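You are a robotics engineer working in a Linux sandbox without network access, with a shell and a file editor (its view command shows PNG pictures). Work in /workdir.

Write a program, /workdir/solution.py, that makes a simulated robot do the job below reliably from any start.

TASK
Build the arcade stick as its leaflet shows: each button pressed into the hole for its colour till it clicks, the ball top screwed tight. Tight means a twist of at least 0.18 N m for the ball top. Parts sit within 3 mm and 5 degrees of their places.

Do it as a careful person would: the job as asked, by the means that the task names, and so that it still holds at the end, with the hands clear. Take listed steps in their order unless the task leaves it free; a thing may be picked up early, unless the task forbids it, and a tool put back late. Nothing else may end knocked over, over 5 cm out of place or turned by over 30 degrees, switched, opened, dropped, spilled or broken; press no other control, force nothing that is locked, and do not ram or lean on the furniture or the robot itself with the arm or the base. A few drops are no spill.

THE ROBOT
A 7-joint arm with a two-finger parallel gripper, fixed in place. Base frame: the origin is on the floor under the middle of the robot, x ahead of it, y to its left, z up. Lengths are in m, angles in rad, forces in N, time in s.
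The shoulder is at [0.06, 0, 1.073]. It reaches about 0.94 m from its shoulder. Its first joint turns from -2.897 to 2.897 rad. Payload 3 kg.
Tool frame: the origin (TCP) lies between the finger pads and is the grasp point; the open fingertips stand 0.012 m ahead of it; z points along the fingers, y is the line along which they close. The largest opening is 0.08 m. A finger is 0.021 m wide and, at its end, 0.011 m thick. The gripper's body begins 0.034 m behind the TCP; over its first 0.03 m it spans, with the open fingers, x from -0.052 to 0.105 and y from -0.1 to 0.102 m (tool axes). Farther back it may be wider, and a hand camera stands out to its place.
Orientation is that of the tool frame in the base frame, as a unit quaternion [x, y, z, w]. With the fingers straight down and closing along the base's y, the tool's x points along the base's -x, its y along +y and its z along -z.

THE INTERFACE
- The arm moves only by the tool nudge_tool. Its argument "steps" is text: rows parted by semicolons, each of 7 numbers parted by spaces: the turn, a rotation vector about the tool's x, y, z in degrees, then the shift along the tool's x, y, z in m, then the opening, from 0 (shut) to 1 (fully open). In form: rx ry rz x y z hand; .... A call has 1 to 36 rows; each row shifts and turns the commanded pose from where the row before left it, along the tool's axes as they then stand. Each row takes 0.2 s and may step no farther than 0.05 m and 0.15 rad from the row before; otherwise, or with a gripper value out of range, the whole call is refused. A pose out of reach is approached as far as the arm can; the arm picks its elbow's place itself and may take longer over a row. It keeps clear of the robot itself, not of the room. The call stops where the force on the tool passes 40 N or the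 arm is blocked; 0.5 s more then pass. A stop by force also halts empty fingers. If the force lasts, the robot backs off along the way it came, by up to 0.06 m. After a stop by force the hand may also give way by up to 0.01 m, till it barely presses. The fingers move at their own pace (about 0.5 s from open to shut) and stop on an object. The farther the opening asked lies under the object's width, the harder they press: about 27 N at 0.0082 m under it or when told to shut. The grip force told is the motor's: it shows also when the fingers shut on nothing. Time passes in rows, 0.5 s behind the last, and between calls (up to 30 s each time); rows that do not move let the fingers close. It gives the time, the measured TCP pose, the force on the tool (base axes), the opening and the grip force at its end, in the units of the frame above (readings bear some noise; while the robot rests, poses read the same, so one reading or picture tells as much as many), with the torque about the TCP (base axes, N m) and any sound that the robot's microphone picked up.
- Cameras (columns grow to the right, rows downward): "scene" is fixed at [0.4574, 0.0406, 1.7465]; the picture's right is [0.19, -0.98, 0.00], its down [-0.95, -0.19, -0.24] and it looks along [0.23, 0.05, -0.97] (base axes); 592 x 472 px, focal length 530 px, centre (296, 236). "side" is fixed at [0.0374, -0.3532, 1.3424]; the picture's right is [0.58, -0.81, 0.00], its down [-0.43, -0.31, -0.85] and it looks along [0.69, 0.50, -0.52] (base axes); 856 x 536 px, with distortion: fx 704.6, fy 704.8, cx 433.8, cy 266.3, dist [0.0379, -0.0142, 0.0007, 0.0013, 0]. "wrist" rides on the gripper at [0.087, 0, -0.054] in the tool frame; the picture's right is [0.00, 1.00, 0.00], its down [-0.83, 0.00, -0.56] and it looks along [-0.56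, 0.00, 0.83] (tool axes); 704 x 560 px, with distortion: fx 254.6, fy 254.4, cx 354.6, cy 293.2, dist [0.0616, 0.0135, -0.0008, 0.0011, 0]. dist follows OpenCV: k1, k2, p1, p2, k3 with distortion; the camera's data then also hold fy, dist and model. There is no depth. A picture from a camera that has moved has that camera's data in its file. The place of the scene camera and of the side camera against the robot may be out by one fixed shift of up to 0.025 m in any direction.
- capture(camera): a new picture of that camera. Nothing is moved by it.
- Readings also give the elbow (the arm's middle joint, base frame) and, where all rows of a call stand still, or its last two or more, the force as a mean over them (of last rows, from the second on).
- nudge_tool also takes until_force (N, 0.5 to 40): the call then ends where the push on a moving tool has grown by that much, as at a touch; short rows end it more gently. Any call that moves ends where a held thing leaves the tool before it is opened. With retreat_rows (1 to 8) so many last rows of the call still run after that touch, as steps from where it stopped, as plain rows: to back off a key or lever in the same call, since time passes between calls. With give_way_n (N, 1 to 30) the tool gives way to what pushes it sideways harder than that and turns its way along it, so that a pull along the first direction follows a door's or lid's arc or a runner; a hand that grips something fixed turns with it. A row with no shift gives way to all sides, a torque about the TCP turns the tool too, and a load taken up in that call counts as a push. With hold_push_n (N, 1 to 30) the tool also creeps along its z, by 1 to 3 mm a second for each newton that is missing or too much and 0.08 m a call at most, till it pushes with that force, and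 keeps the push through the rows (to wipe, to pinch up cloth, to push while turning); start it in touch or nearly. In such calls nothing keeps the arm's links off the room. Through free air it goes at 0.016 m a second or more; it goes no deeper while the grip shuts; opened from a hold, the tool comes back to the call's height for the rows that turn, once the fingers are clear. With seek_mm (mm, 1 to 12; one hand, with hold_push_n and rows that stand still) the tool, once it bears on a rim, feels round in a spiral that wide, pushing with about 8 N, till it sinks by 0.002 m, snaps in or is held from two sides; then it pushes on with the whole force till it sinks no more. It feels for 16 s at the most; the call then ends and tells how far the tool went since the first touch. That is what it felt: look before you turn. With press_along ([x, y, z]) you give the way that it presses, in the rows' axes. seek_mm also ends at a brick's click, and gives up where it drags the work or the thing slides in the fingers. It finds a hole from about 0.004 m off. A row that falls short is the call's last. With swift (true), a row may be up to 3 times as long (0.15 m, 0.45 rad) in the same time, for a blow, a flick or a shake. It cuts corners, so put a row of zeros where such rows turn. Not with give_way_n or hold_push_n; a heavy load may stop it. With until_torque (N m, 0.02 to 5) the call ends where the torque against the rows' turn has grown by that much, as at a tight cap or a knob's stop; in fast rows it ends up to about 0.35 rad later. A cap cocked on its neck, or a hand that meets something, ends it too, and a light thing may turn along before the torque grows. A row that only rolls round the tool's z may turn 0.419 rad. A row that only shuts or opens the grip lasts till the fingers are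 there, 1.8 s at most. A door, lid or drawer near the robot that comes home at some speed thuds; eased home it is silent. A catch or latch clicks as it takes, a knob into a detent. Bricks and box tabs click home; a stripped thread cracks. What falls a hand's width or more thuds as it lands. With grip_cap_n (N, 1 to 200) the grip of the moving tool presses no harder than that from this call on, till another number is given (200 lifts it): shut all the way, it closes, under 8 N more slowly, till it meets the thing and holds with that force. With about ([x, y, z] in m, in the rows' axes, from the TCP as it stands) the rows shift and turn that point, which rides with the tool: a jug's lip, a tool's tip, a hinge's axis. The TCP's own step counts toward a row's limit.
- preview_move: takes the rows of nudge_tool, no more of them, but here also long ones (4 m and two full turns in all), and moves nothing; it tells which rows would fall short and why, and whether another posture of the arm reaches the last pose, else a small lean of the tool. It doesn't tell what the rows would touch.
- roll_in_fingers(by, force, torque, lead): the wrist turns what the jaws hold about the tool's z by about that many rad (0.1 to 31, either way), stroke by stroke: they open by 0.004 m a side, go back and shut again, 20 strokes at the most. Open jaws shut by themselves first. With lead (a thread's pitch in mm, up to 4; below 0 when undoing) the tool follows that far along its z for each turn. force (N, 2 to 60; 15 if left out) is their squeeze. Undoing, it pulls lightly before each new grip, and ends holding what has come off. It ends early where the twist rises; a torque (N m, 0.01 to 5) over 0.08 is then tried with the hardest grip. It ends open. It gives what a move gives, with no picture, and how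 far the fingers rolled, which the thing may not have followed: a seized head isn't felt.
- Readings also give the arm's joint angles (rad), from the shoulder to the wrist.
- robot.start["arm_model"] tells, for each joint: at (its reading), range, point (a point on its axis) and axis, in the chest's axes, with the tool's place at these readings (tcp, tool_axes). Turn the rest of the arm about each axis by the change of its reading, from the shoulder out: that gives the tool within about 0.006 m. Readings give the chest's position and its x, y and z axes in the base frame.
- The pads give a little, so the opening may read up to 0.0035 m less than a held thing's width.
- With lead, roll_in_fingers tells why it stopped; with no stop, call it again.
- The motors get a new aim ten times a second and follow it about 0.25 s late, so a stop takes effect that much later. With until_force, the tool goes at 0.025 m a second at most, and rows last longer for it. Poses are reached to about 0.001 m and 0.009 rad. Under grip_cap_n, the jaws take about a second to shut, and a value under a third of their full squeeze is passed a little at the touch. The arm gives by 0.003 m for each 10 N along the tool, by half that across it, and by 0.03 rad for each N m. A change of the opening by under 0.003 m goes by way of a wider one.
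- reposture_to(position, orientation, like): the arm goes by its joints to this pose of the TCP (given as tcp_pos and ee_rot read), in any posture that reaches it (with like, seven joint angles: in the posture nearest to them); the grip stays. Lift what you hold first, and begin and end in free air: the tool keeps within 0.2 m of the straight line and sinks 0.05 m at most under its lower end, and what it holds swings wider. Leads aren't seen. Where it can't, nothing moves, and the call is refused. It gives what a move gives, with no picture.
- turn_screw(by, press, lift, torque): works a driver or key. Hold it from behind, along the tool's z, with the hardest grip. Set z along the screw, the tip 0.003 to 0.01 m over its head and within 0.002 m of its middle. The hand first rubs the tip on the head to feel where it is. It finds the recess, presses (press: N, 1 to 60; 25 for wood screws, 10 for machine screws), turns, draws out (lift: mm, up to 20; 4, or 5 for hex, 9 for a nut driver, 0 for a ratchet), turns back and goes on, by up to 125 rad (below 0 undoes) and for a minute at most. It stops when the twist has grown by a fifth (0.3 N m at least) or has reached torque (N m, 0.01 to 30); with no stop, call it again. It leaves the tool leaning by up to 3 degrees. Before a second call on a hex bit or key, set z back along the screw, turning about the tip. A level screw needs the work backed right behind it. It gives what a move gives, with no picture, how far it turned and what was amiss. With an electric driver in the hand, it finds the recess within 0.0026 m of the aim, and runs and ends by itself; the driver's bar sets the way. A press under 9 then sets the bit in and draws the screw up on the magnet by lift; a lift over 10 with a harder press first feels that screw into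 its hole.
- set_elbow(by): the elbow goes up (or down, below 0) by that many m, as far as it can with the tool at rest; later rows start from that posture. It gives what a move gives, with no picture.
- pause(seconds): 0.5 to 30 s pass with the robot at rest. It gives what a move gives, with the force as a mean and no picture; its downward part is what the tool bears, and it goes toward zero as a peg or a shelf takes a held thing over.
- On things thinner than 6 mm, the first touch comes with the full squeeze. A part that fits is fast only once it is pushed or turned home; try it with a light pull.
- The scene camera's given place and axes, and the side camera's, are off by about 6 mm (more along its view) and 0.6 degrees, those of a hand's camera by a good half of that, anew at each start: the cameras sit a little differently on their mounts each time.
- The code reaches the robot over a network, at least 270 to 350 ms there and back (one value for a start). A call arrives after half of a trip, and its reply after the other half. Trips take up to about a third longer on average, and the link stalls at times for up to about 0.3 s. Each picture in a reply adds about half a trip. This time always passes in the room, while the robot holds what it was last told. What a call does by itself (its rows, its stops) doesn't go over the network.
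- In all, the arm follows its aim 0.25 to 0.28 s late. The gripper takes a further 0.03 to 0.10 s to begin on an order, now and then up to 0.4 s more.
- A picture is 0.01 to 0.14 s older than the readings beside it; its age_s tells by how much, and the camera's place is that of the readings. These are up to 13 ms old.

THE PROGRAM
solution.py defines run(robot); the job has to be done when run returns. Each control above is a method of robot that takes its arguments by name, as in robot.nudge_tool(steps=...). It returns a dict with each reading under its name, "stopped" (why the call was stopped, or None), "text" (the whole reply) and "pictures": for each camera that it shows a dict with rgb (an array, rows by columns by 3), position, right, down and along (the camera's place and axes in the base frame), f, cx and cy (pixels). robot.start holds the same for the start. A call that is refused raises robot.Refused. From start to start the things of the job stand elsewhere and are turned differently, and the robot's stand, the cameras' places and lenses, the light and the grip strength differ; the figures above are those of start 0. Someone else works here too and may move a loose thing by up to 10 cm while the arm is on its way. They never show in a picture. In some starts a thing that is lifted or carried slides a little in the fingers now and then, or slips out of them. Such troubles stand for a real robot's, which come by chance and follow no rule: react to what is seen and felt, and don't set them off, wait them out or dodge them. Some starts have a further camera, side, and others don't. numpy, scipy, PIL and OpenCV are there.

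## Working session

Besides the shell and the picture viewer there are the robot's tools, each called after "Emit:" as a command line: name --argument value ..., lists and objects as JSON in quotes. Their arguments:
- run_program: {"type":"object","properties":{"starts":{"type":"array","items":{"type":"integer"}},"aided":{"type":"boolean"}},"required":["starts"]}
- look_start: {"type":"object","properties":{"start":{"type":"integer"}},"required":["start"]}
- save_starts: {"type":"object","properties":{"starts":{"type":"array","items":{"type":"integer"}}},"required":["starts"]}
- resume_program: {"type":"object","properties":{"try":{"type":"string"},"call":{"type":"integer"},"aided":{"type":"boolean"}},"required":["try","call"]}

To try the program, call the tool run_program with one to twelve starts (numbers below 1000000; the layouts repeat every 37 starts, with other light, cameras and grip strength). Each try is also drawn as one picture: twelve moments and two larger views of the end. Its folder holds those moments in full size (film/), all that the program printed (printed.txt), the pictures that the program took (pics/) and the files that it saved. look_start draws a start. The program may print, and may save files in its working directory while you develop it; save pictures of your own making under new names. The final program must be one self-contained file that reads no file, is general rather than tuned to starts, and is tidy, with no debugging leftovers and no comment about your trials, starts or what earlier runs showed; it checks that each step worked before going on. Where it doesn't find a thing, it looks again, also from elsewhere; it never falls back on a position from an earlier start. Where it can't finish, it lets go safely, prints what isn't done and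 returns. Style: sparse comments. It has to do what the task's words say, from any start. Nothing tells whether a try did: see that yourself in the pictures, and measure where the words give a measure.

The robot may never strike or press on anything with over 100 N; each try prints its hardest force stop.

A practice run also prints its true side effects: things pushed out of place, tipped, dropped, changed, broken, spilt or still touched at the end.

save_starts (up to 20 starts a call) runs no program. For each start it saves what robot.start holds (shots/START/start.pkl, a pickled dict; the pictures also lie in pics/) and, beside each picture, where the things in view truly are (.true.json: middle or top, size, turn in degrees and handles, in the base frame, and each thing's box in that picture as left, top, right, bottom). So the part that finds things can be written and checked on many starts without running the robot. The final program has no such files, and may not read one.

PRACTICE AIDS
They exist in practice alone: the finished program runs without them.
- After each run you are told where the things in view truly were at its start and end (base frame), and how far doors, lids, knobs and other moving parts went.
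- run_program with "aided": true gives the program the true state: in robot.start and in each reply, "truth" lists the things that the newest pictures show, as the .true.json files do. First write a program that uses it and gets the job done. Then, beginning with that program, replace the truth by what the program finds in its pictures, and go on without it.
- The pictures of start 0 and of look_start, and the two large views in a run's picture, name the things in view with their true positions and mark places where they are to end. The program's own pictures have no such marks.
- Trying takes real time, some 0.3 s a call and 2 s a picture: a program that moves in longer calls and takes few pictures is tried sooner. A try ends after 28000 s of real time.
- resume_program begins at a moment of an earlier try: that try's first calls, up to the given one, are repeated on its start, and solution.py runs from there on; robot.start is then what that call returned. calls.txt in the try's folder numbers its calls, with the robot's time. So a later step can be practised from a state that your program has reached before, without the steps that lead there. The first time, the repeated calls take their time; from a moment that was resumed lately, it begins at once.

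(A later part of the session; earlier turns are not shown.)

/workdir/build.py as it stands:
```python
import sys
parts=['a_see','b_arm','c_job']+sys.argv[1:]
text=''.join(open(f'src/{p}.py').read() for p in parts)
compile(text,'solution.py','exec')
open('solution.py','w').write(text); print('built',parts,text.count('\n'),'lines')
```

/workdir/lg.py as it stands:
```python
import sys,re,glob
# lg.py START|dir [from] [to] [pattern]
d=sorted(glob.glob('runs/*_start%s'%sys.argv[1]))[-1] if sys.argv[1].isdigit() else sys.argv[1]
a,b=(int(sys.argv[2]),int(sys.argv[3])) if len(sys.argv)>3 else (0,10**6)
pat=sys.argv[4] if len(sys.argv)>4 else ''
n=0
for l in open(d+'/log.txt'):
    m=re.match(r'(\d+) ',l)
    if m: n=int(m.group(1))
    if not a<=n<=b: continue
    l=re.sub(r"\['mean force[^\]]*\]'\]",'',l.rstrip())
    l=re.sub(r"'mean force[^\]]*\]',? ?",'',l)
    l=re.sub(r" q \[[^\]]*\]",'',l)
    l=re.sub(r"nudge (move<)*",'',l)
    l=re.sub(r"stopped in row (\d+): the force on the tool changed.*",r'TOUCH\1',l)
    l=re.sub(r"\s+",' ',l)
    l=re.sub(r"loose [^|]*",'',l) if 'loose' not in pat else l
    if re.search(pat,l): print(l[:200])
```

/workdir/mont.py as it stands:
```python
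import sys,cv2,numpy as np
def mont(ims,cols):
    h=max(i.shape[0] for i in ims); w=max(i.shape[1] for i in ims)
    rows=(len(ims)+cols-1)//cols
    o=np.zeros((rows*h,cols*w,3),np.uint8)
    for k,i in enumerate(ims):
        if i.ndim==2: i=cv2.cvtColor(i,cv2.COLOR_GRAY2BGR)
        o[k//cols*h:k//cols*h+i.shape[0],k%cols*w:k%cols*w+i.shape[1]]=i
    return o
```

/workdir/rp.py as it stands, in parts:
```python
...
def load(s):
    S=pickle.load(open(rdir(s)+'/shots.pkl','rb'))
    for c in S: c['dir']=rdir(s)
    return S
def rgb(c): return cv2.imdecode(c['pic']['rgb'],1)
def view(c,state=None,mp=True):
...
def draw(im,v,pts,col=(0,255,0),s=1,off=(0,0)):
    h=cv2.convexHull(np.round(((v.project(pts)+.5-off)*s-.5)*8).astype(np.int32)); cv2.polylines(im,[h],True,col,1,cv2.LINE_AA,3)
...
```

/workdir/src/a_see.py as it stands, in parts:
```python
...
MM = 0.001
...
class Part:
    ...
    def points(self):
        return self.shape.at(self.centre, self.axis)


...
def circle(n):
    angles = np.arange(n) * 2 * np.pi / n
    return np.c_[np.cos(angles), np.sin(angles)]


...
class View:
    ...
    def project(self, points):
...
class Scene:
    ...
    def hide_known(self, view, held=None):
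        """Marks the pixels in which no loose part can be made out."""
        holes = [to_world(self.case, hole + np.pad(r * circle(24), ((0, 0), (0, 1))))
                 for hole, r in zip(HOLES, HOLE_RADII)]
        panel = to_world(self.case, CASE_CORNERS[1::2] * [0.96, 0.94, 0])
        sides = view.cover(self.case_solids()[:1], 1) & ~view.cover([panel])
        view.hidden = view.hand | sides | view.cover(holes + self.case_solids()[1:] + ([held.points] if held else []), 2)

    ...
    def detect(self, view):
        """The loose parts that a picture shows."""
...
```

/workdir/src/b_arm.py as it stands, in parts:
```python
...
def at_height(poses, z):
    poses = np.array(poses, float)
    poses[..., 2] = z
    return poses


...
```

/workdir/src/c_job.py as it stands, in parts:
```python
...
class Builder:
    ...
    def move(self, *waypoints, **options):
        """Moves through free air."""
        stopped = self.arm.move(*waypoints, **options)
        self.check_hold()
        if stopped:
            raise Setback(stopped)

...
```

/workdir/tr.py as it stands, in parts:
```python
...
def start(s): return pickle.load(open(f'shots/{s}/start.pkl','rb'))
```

```bash
cd /workdir; python lg.py 51 24 38; python lg.py 46 44 58; python lg.py 46 0 999 'in hand' | awk '{print $0}' | cut -c9-50 | tr '\n' ';'; grep -n loose runs/015_start46/log.txt | cut -c50-170 | awk 'NR%4==1'
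```

```text
24 survey t54 rows 11 [ 413.5 310.2 1060.6] F [0.0, -0.4, 0.0] Mz -0.02 w79.8 
25 LOOK #11 ['survey'] cpu8
 plan [553.9 396.5 767.1] spin 3 pitch 0 legs 4 gaps [99 99 99 99 13 30 99 4 74 56]
26 pick t65 rows 11 [555.3 392.7 878.9] F [-0.5, 0.3, -0.3] Mz -0.01 w38.3 
27 LOOK #12 ['pick', 'pick_upright'] cpu15
 case True [413.7 310.4 794.2] [0.7 0.4] | near start [555. 397. 753.] err[0. 0. 0.] tilt0
 plan [555. 397. 766.5] spin 3 pitch 0 legs 4 gaps [99 99 99 99 12 30 99 4 75 55]
28 feel<pick t72 rows 20 [553.5 399.8 797.9] F [-0.2, -0.3, -0.3] Mz -0.01 w38.3 
29 LOOK #13 ['pick', 'pick_upright'] cpu17
 case True [413.5 310.5 794.2] [0.5 0.5] | near start [555. 397. 753.] err[0. 0. 0.] tilt0
 plan [555. 397. 766.5] spin 3 pitch 0 legs 4 gaps [99 99 99 99 12 30 99 4 75 55]
30 feel<pick t78 rows 20 [554.8 396.7 769.7] F [0.4, 0.1, 0.7] Mz -0.02 w38.3 ["TOUCH18
!!!! SETBACK the fingers met something
31 recover<recover t80 rows 6 [554.4 396.9 880.9] F [0.2, -0.8, 0.1] Mz -0.02 w38.3 
32 LOOK #14 ['recover', 'recover'] cpu18
 case True [413.6 310.1 794.2] [0.6 0.1] | near start [555. 397. 753.] err[0. 0. 0.] tilt0
 plan [555. 397. 766.5] spin 3 pitch 0 legs 4 gaps [99 99 99 99 12 30 99 4 75 55]
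33 pick t84 rows 3 [554.4 396.9 880.9] F [0.6, -0.3, -0.8] Mz -0.01 w38.3 
34 LOOK #15 ['pick', 'pick_upright'] cpu20
 case True [413.5 310.2 794.2] [0.5 0.2] | near start [555. 397. 753.] err[0. 0. 0.] tilt0
 plan [555. 397. 766.5] spin 3 pitch 0 legs 4 gaps [99 99 99 99 12 30 99 4 75 55]
35 feel<pick t91 rows 20 [554.6 396.6 796. ] F [0.0, -0.2, 0.8] Mz 0.01 w38.3 
36 LOOK #16 ['pick', 'pick_upright'] cpu23
 case True [413.3 310.4 794.2] [0.3 0.4] | near start [555. 397. 753.] err[0. 0. 0.] tilt0
 plan [555. 397. 766.5] spin 3 pitch 0 legs 4 gaps [99 99 99 99 12 30 99 4 75 55]
37 feel<pick t97 rows 18 [555.4 397.6 770.2] F [-0.3, -1.0, 1.4] Mz 0.04 w38.3 ["TOUCH16
!!!! SETBACK the fingers met something
38 recover<recover t99 rows 6 [556.1 397.3 880.1] F [0.9, -0.2, -0.5] Mz -0.04 w38.3 
44 insert t112 rows 5 [539.9 194.7 835.1] F [-0.3, 0.1, -1.0] Mz 0.0 w32.0 
 plan [539.7 195. 817.6] spin 60 pitch 0 legs 4 gaps [99 99 99 99 64 55 99 10 22 99]
45 press_home t114 rows 3 [540.7 195.2 833.9] F [-0.1, 0.6, 0.8] Mz 0.0 w0.0 
46 feel<press_home t119 rows 34 [538.3 195.5 814.2] F [-0.6, -0.3, 0.8] Mz -0.02 w0.0 ['heard: snap', "TOUCH24
47 press_home t121 rows 3 [538.7 195.3 818.1] F [-0.3, 0.2, 0.1] Mz -0.02 w0.0 
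48 press_home t122 rows 3 [541. 194.8 834.1] F [-0.3, 0.1, -0.5] Mz -0.02 w0.0 
 plan [394.6 606.1 766.5] spin 29 pitch -30 legs 4 gaps [ 1 99 86 99 9 5 99 99 99 90]
49 pick t128 rows 19 [393.9 605.6 881.6] F [0.9, -0.1, 0.0] Mz 0.0 w44.2 
50 LOOK #18 ['pick', 'pick_upright'] cpu25
 case False [475.1 160.2 793.6] [-0.9 0.2] | near teal [394.3 607.2 753. ] err[-0.7 2.2 0. ] tilt0
 NO PLAN [ 0.4 0.6 0.8 0. -0.5] [ -0. 592.7 167.5 308.9 13.5 33.6 400.9 284.2 340.4 178.6]
!!!! SETBACK no free way
51 recover<recover t132 rows 3 [393.8 605.6 881.6] F [-0.9, 0.2, 0.0] Mz -0.01 w44.2 
52 LOOK #19 ['recover', 'recover'] cpu28
 case False [475.1 160.2 793.6] [-0.9 0.2] | near teal [394.1 607.3 753. ] err[-0.9 2.3 0. ] tilt0
 NO PLAN [ 0.4 0.6 0.8 0. -0.5] [ -0.1 592.8 167.7 309.1 13.5 33.6 401. 284.3 340.6 178.9]
!!!! SETBACK no free way
53 recover<recover t137 rows 3 [393.8 605.6 881.6] F [-0.2, -0.1, -0.8] Mz -0.01 w44.2 
54 LOOK #20 ['recover', 'recover'] cpu30
 case False [475.1 160.2 793.6] [-0.9 0.2] | near teal [394. 607.2 753. ] err[-1. 2.2 0. ] tilt0
 NO PLAN [ 0.4 0.6 0.8 0. -0.5] [ -0.1 592.8 167.8 309.2 13.5 33.6 401. 284.2 340.5 178.9]
!!!! SETBACK no free way
55 recover<recover t141 rows 3 [393.9 605.6 881.6] F [0.0, 0.1, -0.2] Mz -0.01 w44.2 
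56 LOOK #21 ['recover', 'recover'] cpu32
 case False [475.1 160.2 793.6] [-0.9 0.2] | near teal [394. 607.1 753. ] err[-1. 2.1 0. ] tilt0
 plan [394. 607.1 766.5] spin 29 pitch -30 legs 4 gaps [ 0 99 87 99 9 6 99 99 99 91]
57 pick t145 rows 3 [394. 607.5 880. ] F [0.4, 0.7, 0.2] Mz -0.04 w44.2 
58 LOOK #22 ['pick', 'pick_upright'] cpu34
 case False [475.1 160.2 793.6] [-0.9 0.2] | near teal [394.3 606.9 753. ] err[-0.7 1.9 0. ] tilt0
 plan [394.3 606.9 766.5] spin 29 pitch -30 legs 4 gaps [ 0 99 87 99 9 6 99 99 99 91]
 [-0.6 -0.5 12.8] believed [-1.2 -0. 12.9]; [-0.9 -0.1 13.2] believed [-1.2 -0. 12.9]; [-0.9 -0.1 13.5] believed [-1.2 -0. 12.9]; [ 4.9 -0.2 12.1] believed [ 5.5 -0. 11.9]; [ 4.7 0.2 12.1] believed [ 5.5 -0. 11.9]; [-1.2 0.7 13.8] believed [-0.3 0. 14.4]; [-0.7 0.3 13.8] believed [-0.3 0. 14.4]; [-0.9 0.6 14.3] believed [-0.3 0. 14.4]; [ 0.6 0.3 12.7] believed [ 1.1 0. 12.7]; [ 0.8 0.2 12.7] believed [ 1.1 0. 12.7]; [ 0. 1.1 13.5] believed [ 0.7 0. 13.5]; [ 0.6 0.4 13.9] believed [ 0.7 0. 13.5]; [ 0.3 0.1 13.2] believed [ 0.8 0. 13. ]; [-0.2 -0.6 13.7] believed [ 0.8 0. 13. ]; [-0. -0.5 12.9] believed [ 0.4 -0. 12.5]; [-0.3 0.3 12.6] believed [ 0.4 -0. 12.5];5] loose ye90 te88 or87 ye86 pu86 or81 ba87 pu82 st90 sl90 wa90 | near start [373. 395. 753.] err[0. 0. 0.] tilt0
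loose pu94 ba91 ye90 te88 or87 pu85 ye82 or75 sl90 wa90 
 loose te88 pu94 ba91 ye90 or87 pu85 ye82 or75 sl90 wa90 | near teal [394.  607.1 753. ] err[-1.   2.1  0. ] tilt0
 loose pu82 ba91 ye90 or87 pu86 ye82 or75 sl90 wa90 
 loose ye99 ye88 or88 pu88 pu87 sl90 wa90 
] loose pu88 ye99 ba91 ye88 or88 pu88 sl90 wa90 | near purple [701.3 403.7 753. ] err[0.3 0.7 0. ] tilt0
 loose or89 ye87 ye99 pu88 ba86 sl90 wa90 | near yellow [539.8 425.3 753. ] err[-0.2  0.3  0. ] tilt0
] loose ye98 pu92 or84 ba86 sl90 wa90 | near purple [403.4 546.8 753. ] err[-0.6  0.8  0. ] tilt0
 loose ye92 or80 ba86 sl90 wa90 | near yellow [345.  450.9 753. ] err[-0.   0.9  0. ] tilt0
 loose or78 ba86 sl90 wa90 
] loose ba91 or86 sl90 wa90 
] loose ba91 or86 sl90 wa90 
] loose ba90 or90 sl90 wa90 
] loose ba95 or82 sl90 wa90 
 loose ba91 or83 sl90 wa90 
 loose ba91 or83 sl90 wa90 
 loose or85 ba91 sl90 wa90 
```

```bash
cd /workdir && cat > d6.py <<'EOF'
from rp import *
S=load(46); ims=[]
for i in (18,80,76):
    c=S[i]; sc,v=view(c); im=rgb(c)[...,::-1].copy()
    m=v.sample  # walls
    g=sc.grid
    for img,col in ((sc.off_desk,(0,255,0)),(sc.to_tall,(0,0,255)),(sc.to_sheet,(255,0,0)),(sc.to_mat,(255,0,255))):
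        for cc in cv2.findContours((img<0).astype(np.uint8),cv2.RETR_LIST,cv2.CHAIN_APPROX_NONE)[0]:
            P=g.points[cc[:,0,1],cc[:,0,0]]; P=P[(P-v.position)@v.axes[:,2]>.02]
            for u in v.project(P): cv2.circle(im,tuple(u.astype(int)),1,col,-1)
    ims.append(im)
print(sc.walls)
S=load(51); ims.append(rgb(S[13])[...,::-1])
cv2.imwrite('v/a.png',mont(ims,2))
EOF
python d6.py; grep -n "q \[" runs/015_start51/log.txt | sed -n '15,18p' | cut -c1-200
```

```text
(array([[ 0.,  1.],
       [-0., -1.],
       [ 1., -0.]]), array([0.6, 0.5, 1. ]))
31:28 nudge move<feel<pick t72 rows 20 [553.5 399.8 797.9] F [-0.2, -0.3, -0.3] Mz -0.01 w38.3 q [ 0.7  0.7 -0.   1.9  0.   0.6 -0.1] ['mean force: [0.03, 0.09, -0.32]'] 
35:30 nudge move<feel<pick t78 rows 20 [554.8 396.7 769.7] F [0.4, 0.1, 0.7] Mz -0.02 w38.3 q [ 0.7  0.7 -0.   1.9  0.1  0.6 -0.1] ["stopped in row 18: the force on the tool changed by as much as was 
37:31 nudge move<recover<recover t80 rows 6 [554.4 396.9 880.9] F [0.2, -0.8, 0.1] Mz -0.02 w38.3 q [ 0.7  0.5 -0.1  1.9  0.   0.7 -0.1] ['mean force: [-0.49, -0.51, 0.55]'] 
41:33 nudge move<move<pick t84 rows 3 [554.4 396.9 880.9] F [0.6, -0.3, -0.8] Mz -0.01 w38.3 q [ 0.7  0.5 -0.1  1.9  0.   0.7 -0.1] ['mean force: [-0.2, -0.12, 0.13]'] 
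```

View /workdir/v/a.png

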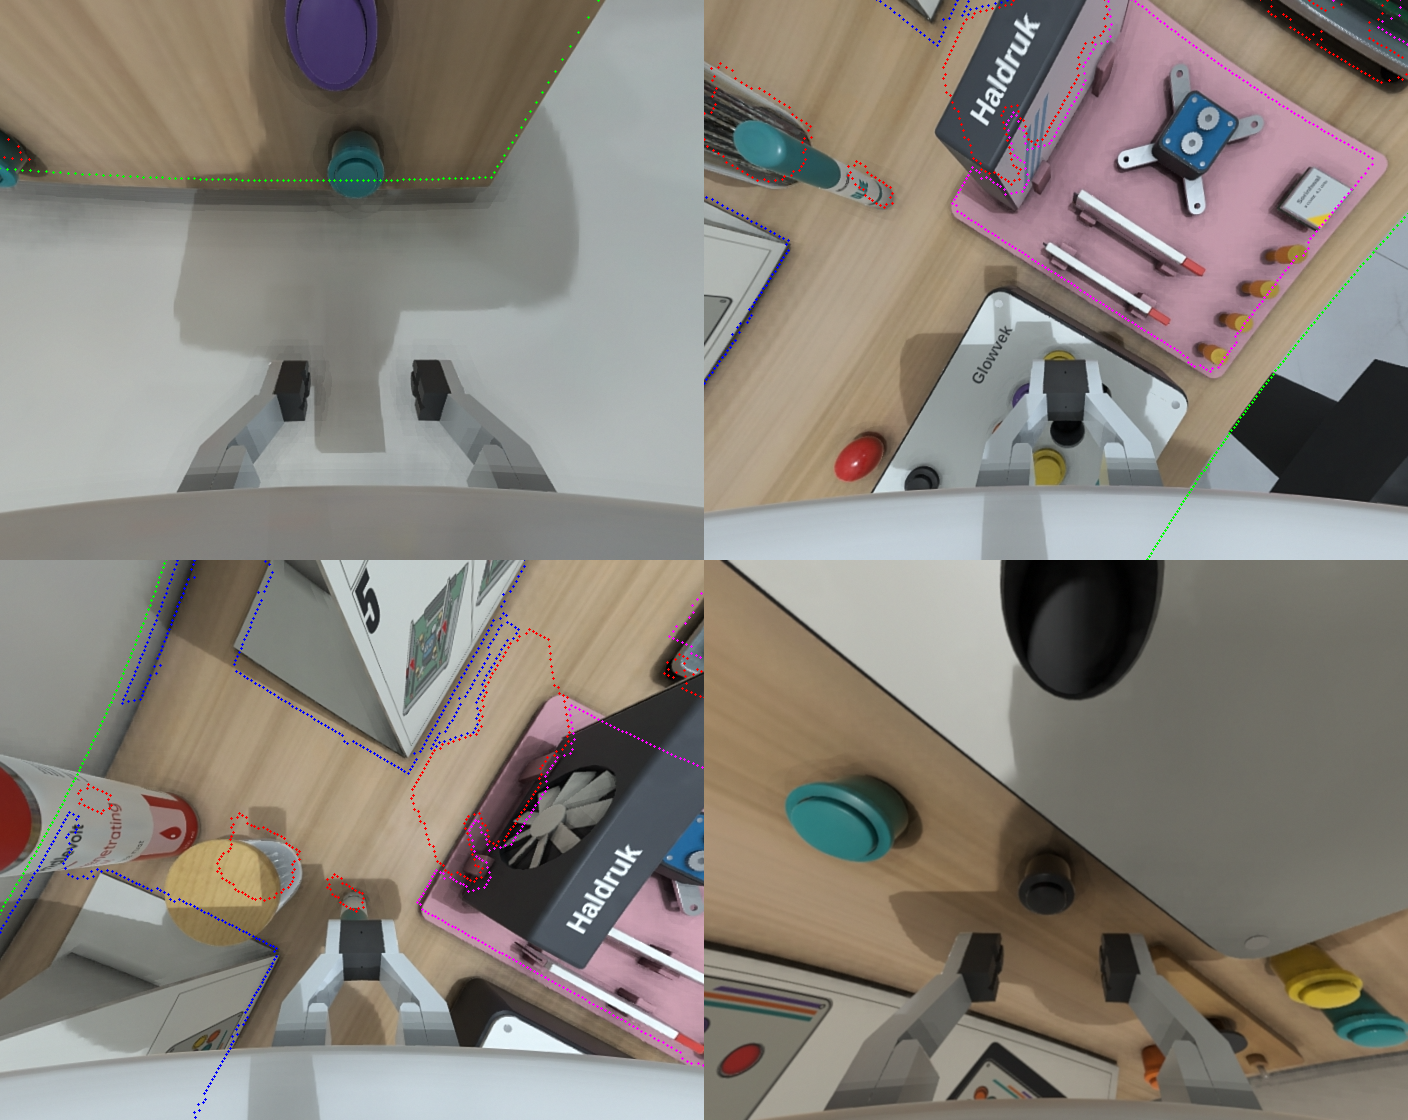

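```bash
cd /workdir && python lg.py 51 0 99 TOUCH; ls runs/015_start51/film; sed -n 28,34p runs/015_start51/calls.txt | cut -c1-300; python - <<'EOF'
from mont import *
import glob
f=sorted(glob.glob('runs/015_start51/film/*'))
ims=[cv2.imread(x) for x in f]; print([i.shape for i in ims][:2])
cv2.imwrite('v/a.png',mont([ims[k] for k in (5,6,7,8)],2))
EOF
```

```text
30 feel<pick t78 rows 20 [554.8 396.7 769.7] F [0.4, 0.1, 0.7] Mz -0.02 w38.3 ["TOUCH18
37 feel<pick t97 rows 18 [555.4 397.6 770.2] F [-0.3, -1.0, 1.4] Mz 0.04 w38.3 ["TOUCH16
44 feel<pick t116 rows 18 [555.6 397.1 769.5] F [0.8, -0.1, -0.2] Mz 0.01 w38.3 ["TOUCH17
51 feel<pick t138 rows 19 [555.5 397.3 770.2] F [0.6, -0.9, 0.0] Mz 0.0 w38.3 ["TOUCH17
58 feel<pick t159 rows 18 [554.9 396.5 769.9] F [-0.6, 0.0, 0.5] Mz -0.02 w38.3 ["TOUCH17
65 feel<pick t178 rows 19 [555.5 396. 770.2] F [1.2, -0.8, 0.3] Mz 0.01 w38.3 ["TOUCH17
00_0s.png
01_15s.png
02_26s.png
03_45s.png
04_65s.png
05_78s.png
06_91s.png
07_103s.png
08_119s.png
09_140s.png
10_161s.png
11_181s.png
28 71.8 s nudge_tool
29 72.1 s capture
30 78.0 s nudge_tool
31 80.0 s nudge_tool
32 80.3 s capture
33 83.7 s nudge_tool
34 84.0 s capture
[(400, 640, 3), (400, 640, 3)]
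```

View /workdir/v/a.png

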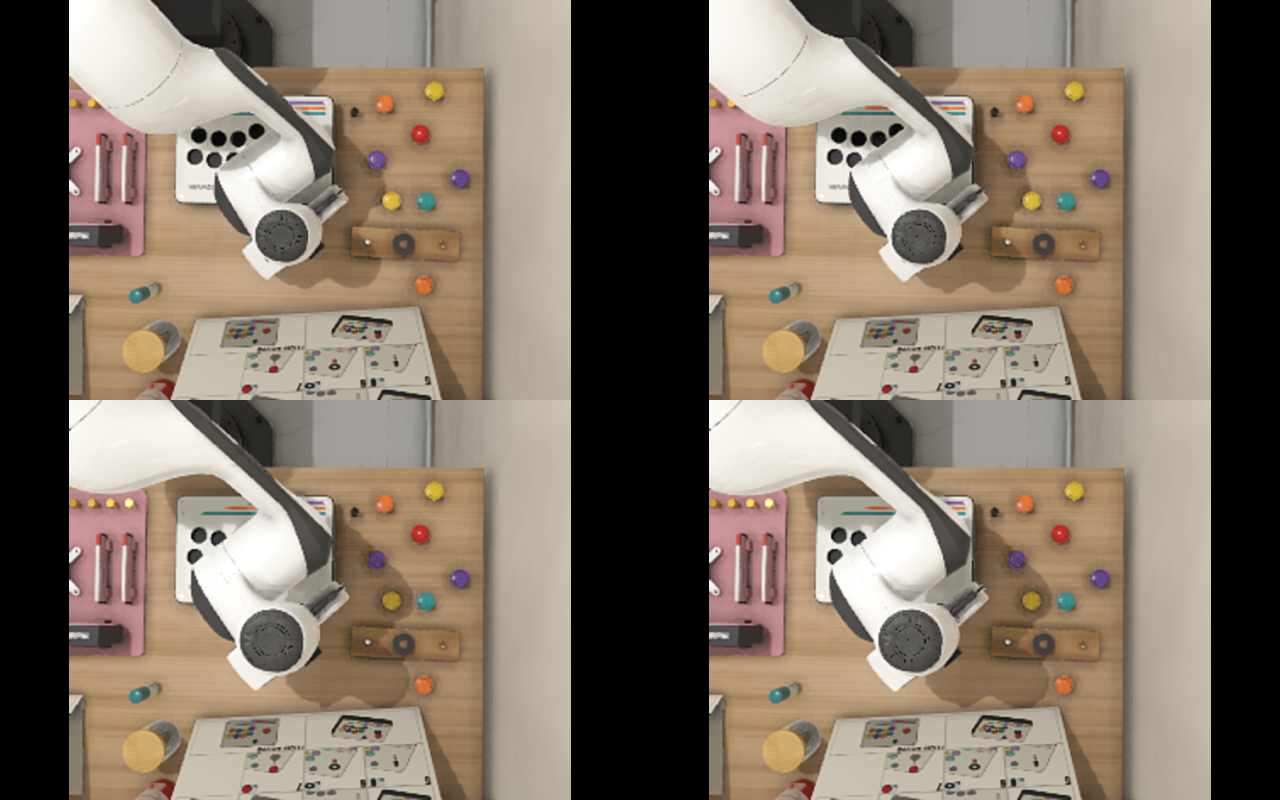

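```bash
cd /workdir && cat > src/exp.py <<'EOF'
def _run(robot):
    b = Builder(robot); arm = b.arm
    T = [a for a in robot.start['truth'] if 'case' in a['name']][0]['centre']; edge = T[0] + .098; y = T[1] - .075
    arm.gap = .038
    arm.move(np.array([edge, y, .95, 0, 0]))
    for yaw, ds in ((0, (18, 28, 45, 75)), (45, (34, 44, 55, 70)), (90, (34, 40, 46, 54, 64, 80)), (180, (18, 28, 42))):
        out = []
        for d in ds:
            p = np.array([edge + d * MM, y, .83, np.radians(yaw), 0])
            arm.move(at_height(arm.pose, .85), at_height(p, .85), p)
            t = arm.move(at_height(p, .755), step=.0015, until_force=3)
            out.append('%d:%s%.1f' % (d, 'T' if t else 'free', (arm.position[2] - .794) * 1000))
        print(yaw, *out)
    arm.move(at_height(arm.pose, .85))
EOF
python build.py dbg exp
```

```text
built ['a_see', 'b_arm', 'c_job', 'dbg', 'exp'] 1476 lines
```

Emit:
run_program --starts '[51]' --aided true

```text
start 51: the program ran to its end; ended at 227 s after 50 calls; force stops 0; side effects: none; picture: runs/016_start51/film.png
truly, at the start (base frame, m): arcade stick case middle [0.413, 0.31, 0.786], turned -90.0 degrees; shaft sleeve middle [0.338, 0.492, 0.754], turned 38.0 degrees; dust washer middle [0.581, 0.584, 0.763], turned -92.0 degrees; arcade button middle [0.579, 0.316, 0.753], turned 92.0 degrees; arcade button middle [0.322, 0.547, 0.753], turned 135.0 degrees; arcade button middle [0.426, 0.534, 0.753], turned -55.0 degrees; arcade button middle [0.502, 0.562, 0.753], turned 133.0 degrees; arcade button middle [0.459, 0.687, 0.753], turned 44.0 degrees; arcade button middle [0.298, 0.639, 0.753], turned 10.0 degrees; arcade button middle [0.502, 0.625, 0.753], turned 20.0 degrees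; arcade button middle [0.656, 0.623, 0.753], turned 39.0 degrees; small start button middle [0.555, 0.397, 0.753], turned -125.0 degrees; ball top middle [0.377, 0.614, 0.756], turned 170.0 degrees
truly, at the end (base frame, m): arcade stick case middle [0.413, 0.31, 0.786], turned -90.0 degrees; shaft sleeve middle [0.338, 0.492, 0.754], turned 38.0 degrees; dust washer middle [0.581, 0.584, 0.763], turned -92.0 degrees; arcade button middle [0.579, 0.316, 0.753], turned 92.0 degrees; arcade button middle [0.322, 0.547, 0.753], turned 135.0 degrees; arcade button middle [0.426, 0.534, 0.753], turned -55.0 degrees; arcade button middle [0.502, 0.562, 0.753], turned 133.0 degrees; arcade button middle [0.459, 0.687, 0.753], turned 44.0 degrees; arcade button middle [0.298, 0.639, 0.753], turned 10.0 degrees; arcade button middle [0.502, 0.625, 0.753], turned 20.0 degrees; arcade button middle [0.656, 0.623, 0.753], turned 39.0 degrees; small start button middle [0.555, 0.397, 0.753], turned -125.0 degrees; ball top middle [0.377, 0.614, 0.756], turned 170.0 degrees; glue stick middle [0.675, 0.115, 0.788], turned -90.0 degrees; memory stick middle [0.448, 0.069, 0.769], turned -90.0 degrees; cotton bud pot middle [0.77, 0.13, 0.787], turned -90.0 degrees
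0 18:T-26.9 28:T-32.1 45:free-39.5 75:free-39.0
45 34:T-4.0 44:T-23.8 55:T-25.5 70:T-33.8
90 34:T-3.7 40:T-4.2 46:T-23.5 54:T-23.4 64:T-24.2 80:T-29.0
180 18:T-25.7 28:T-30.9 42:free-40.0
calls 50 pics 0 simt 226.7 cpu 1
```

```bash
cd /workdir && cat > src/exp.py <<'EOF'
def _run(robot):
    b = Builder(robot); arm = b.arm
    T = [a for a in robot.start['truth'] if 'case' in a['name']][0]['centre']; edge = T[0] + .098; y = T[1] - .075
    arm.gap = 0
    arm.move(np.array([edge, y, .95, 0, 0]))
    def probe(tag, x, y, yaw, lo, top=.83, pitch=0):
        p = np.array([x, y, top, np.radians(yaw), np.radians(pitch)])
        arm.move(at_height(arm.pose, .87), at_height(p, .87), p)
        t = arm.move(at_height(p, lo), step=.001, until_force=3)
        print(tag, 'T' if t else 'free', '%.1f' % (arm.position[2] * 1000), end=' | ')
    probe('tip on rim', edge + .005, y, 0, .80)
    probe('tip on panel', edge - .025, y, 0, .80)
    probe('shut finger d=14', edge + .014, y, 90, .76)
    probe('shut finger d=18', edge + .018, y, 90, .76)
    probe('shut finger d=23', edge + .023, y, 90, .76)
    probe('shut finger d=28', edge + .028, y, 90, .76)
    probe('d=36 yaw0', edge + .036, y, 0, .755)
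    probe('d=92 yaw90', edge + .092, y, 90, .755)
    probe('d=103 yaw90', edge + .103, y, 90, .755)
    sx, sy = T[0] - .008, T[1] + .0845
    probe('palm on shaft y=-50', sx + .05, sy, 90, .807, .85)
    probe('palm on shaft y=-80', sx, sy + .08, 0, .785, .85)
    probe('cam on shaft x=87', sx, sy + .087, 90, .765, .85)
    probe('cam on shaft x=100', sx, sy + .1, 90, .76, .85)
    arm.move(at_height(arm.pose, .87))
EOF
python build.py dbg exp
```

```text
built ['a_see', 'b_arm', 'c_job', 'dbg', 'exp'] 1487 lines
```

Emit:
run_program --starts '[51]' --aided true

```text
start 51: the program ran to its end; ended at 229 s after 44 calls; force stops 0; side effects: none; picture: runs/017_start51/film.png
truly, at the start (base frame, m): arcade stick case middle [0.413, 0.31, 0.786], turned -90.0 degrees; shaft sleeve middle [0.338, 0.492, 0.754], turned 38.0 degrees; dust washer middle [0.581, 0.584, 0.763], turned -92.0 degrees; arcade button middle [0.579, 0.316, 0.753], turned 92.0 degrees; arcade button middle [0.322, 0.547, 0.753], turned 135.0 degrees; arcade button middle [0.426, 0.534, 0.753], turned -55.0 degrees; arcade button middle [0.502, 0.562, 0.753], turned 133.0 degrees; arcade button middle [0.459, 0.687, 0.753], turned 44.0 degrees; arcade button middle [0.298, 0.639, 0.753], turned 10.0 degrees; arcade button middle [0.502, 0.625, 0.753], turned 20.0 degrees; arcade button middle [0.656, 0.623, 0.753], turned 39.0 degrees; small start button middle [0.555, 0.397, 0.753], turned -125.0 degrees; ball top middle [0.377, 0.614, 0.756], turned 170.0 degrees
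truly, at the end (base frame, m): arcade stick case middle [0.413, 0.31, 0.786], turned -90.0 degrees; shaft sleeve middle [0.338, 0.492, 0.754], turned 38.0 degrees; dust washer middle [0.581, 0.584, 0.763], turned -92.0 degrees; arcade button middle [0.579, 0.316, 0.753], turned 92.0 degrees; arcade button middle [0.322, 0.547, 0.753], turned 135.0 degrees; arcade button middle [0.426, 0.534, 0.753], turned -55.0 degrees; arcade button middle [0.502, 0.562, 0.753], turned 133.0 degrees; arcade button middle [0.459, 0.687, 0.753], turned 44.0 degrees; arcade button middle [0.298, 0.639, 0.753], turned 10.0 degrees; arcade button middle [0.502, 0.625, 0.753], turned 20.0 degrees; arcade button middle [0.656, 0.623, 0.753], turned 39.0 degrees; small start button middle [0.555, 0.397, 0.753], turned -125.0 degrees; ball top middle [0.377, 0.614, 0.756], turned 170.0 degrees; peg stand middle [0.582, 0.589, 0.753], turned -92.0 degrees; leaflet middle [0.811, 0.414, 0.873], turned -85.0 degrees; memory stick middle [0.448, 0.069, 0.769], turned -90.0 degrees
tip on rim T 806.1 | tip on panel T 805.9 | shut finger d=14 T 790.1 | shut finger d=18 T 790.0 | shut finger d=23 T 771.0 | shut finger d=28 T 770.7 | d=36 yaw0 free 755.0 | d=92 yaw90 T 759.8 | d=103 yaw90 free 755.5 | palm on shaft y=-50 T 808.4 | palm on shaft y=-80 T 797.3 | cam on shaft x=87 T 778.1 | cam on shaft x=100 T 780.6 | calls 44 pics 0 simt 228.8 cpu 1
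```

```bash
cd /workdir
cat > d7.py <<'EOF'
from rp import *
S=load('runs/015_start46'); ims=[]
idx=[i for i,c in enumerate(S) if c['who'][0]=='survey']
for i in idx:
    c=S[i]; sc,v=view(c,S[idx[-1]+1]['state']); sc.hide_known(v)
    D=sc.detect(v); print(i,[(p.kind[:3],(p.centre[:2]*1000).round().tolist(),round(p.match,2)) for p in D if p.kind in('teal','start','sleeve','washer')])
    im=rgb(c)[...,::-1].copy()
    for p in D: draw(im,v,p.points)
    ims.append(im)
cv2.imwrite('v/a.png',mont(ims,2))
EOF
python d7.py
```

```text
8 [('sta', [373.0, 394.0], np.float64(0.76)), ('was', [608.0, 438.0], np.float64(0.76)), ('sle', [510.0, -304.0], np.float64(0.74)), ('sle', [528.0, -303.0], np.float64(0.73)), ('tea', [413.0, -378.0], np.float64(0.7)), ('was', [847.0, 42.0], np.float64(0.66)), ('sta', [690.0, -261.0], np.float64(0.65)), ('tea', [394.0, -376.0], np.float64(0.63)), ('tea', [569.0, -445.0], np.float64(0.6)), ('sta', [827.0, 40.0], np.float64(0.58))]
9 [('tea', [395.0, 607.0], np.float64(0.86)), ('tea', [797.0, -4.0], np.float64(0.81)), ('sta', [373.0, 394.0], np.float64(0.81)), ('was', [710.0, -104.0], np.float64(0.71)), ('was', [608.0, 439.0], np.float64(0.66))]
10 [('tea', [396.0, 607.0], np.float64(0.89)), ('tea', [600.0, 604.0], np.float64(0.82)), ('was', [608.0, 438.0], np.float64(0.72)), ('sta', [373.0, 395.0], np.float64(0.66))]
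11 [('tea', [395.0, 606.0], np.float64(0.89)), ('sta', [373.0, 394.0], np.float64(0.85)), ('tea', [816.0, -20.0], np.float64(0.81)), ('was', [608.0, 439.0], np.float64(0.72))]
```

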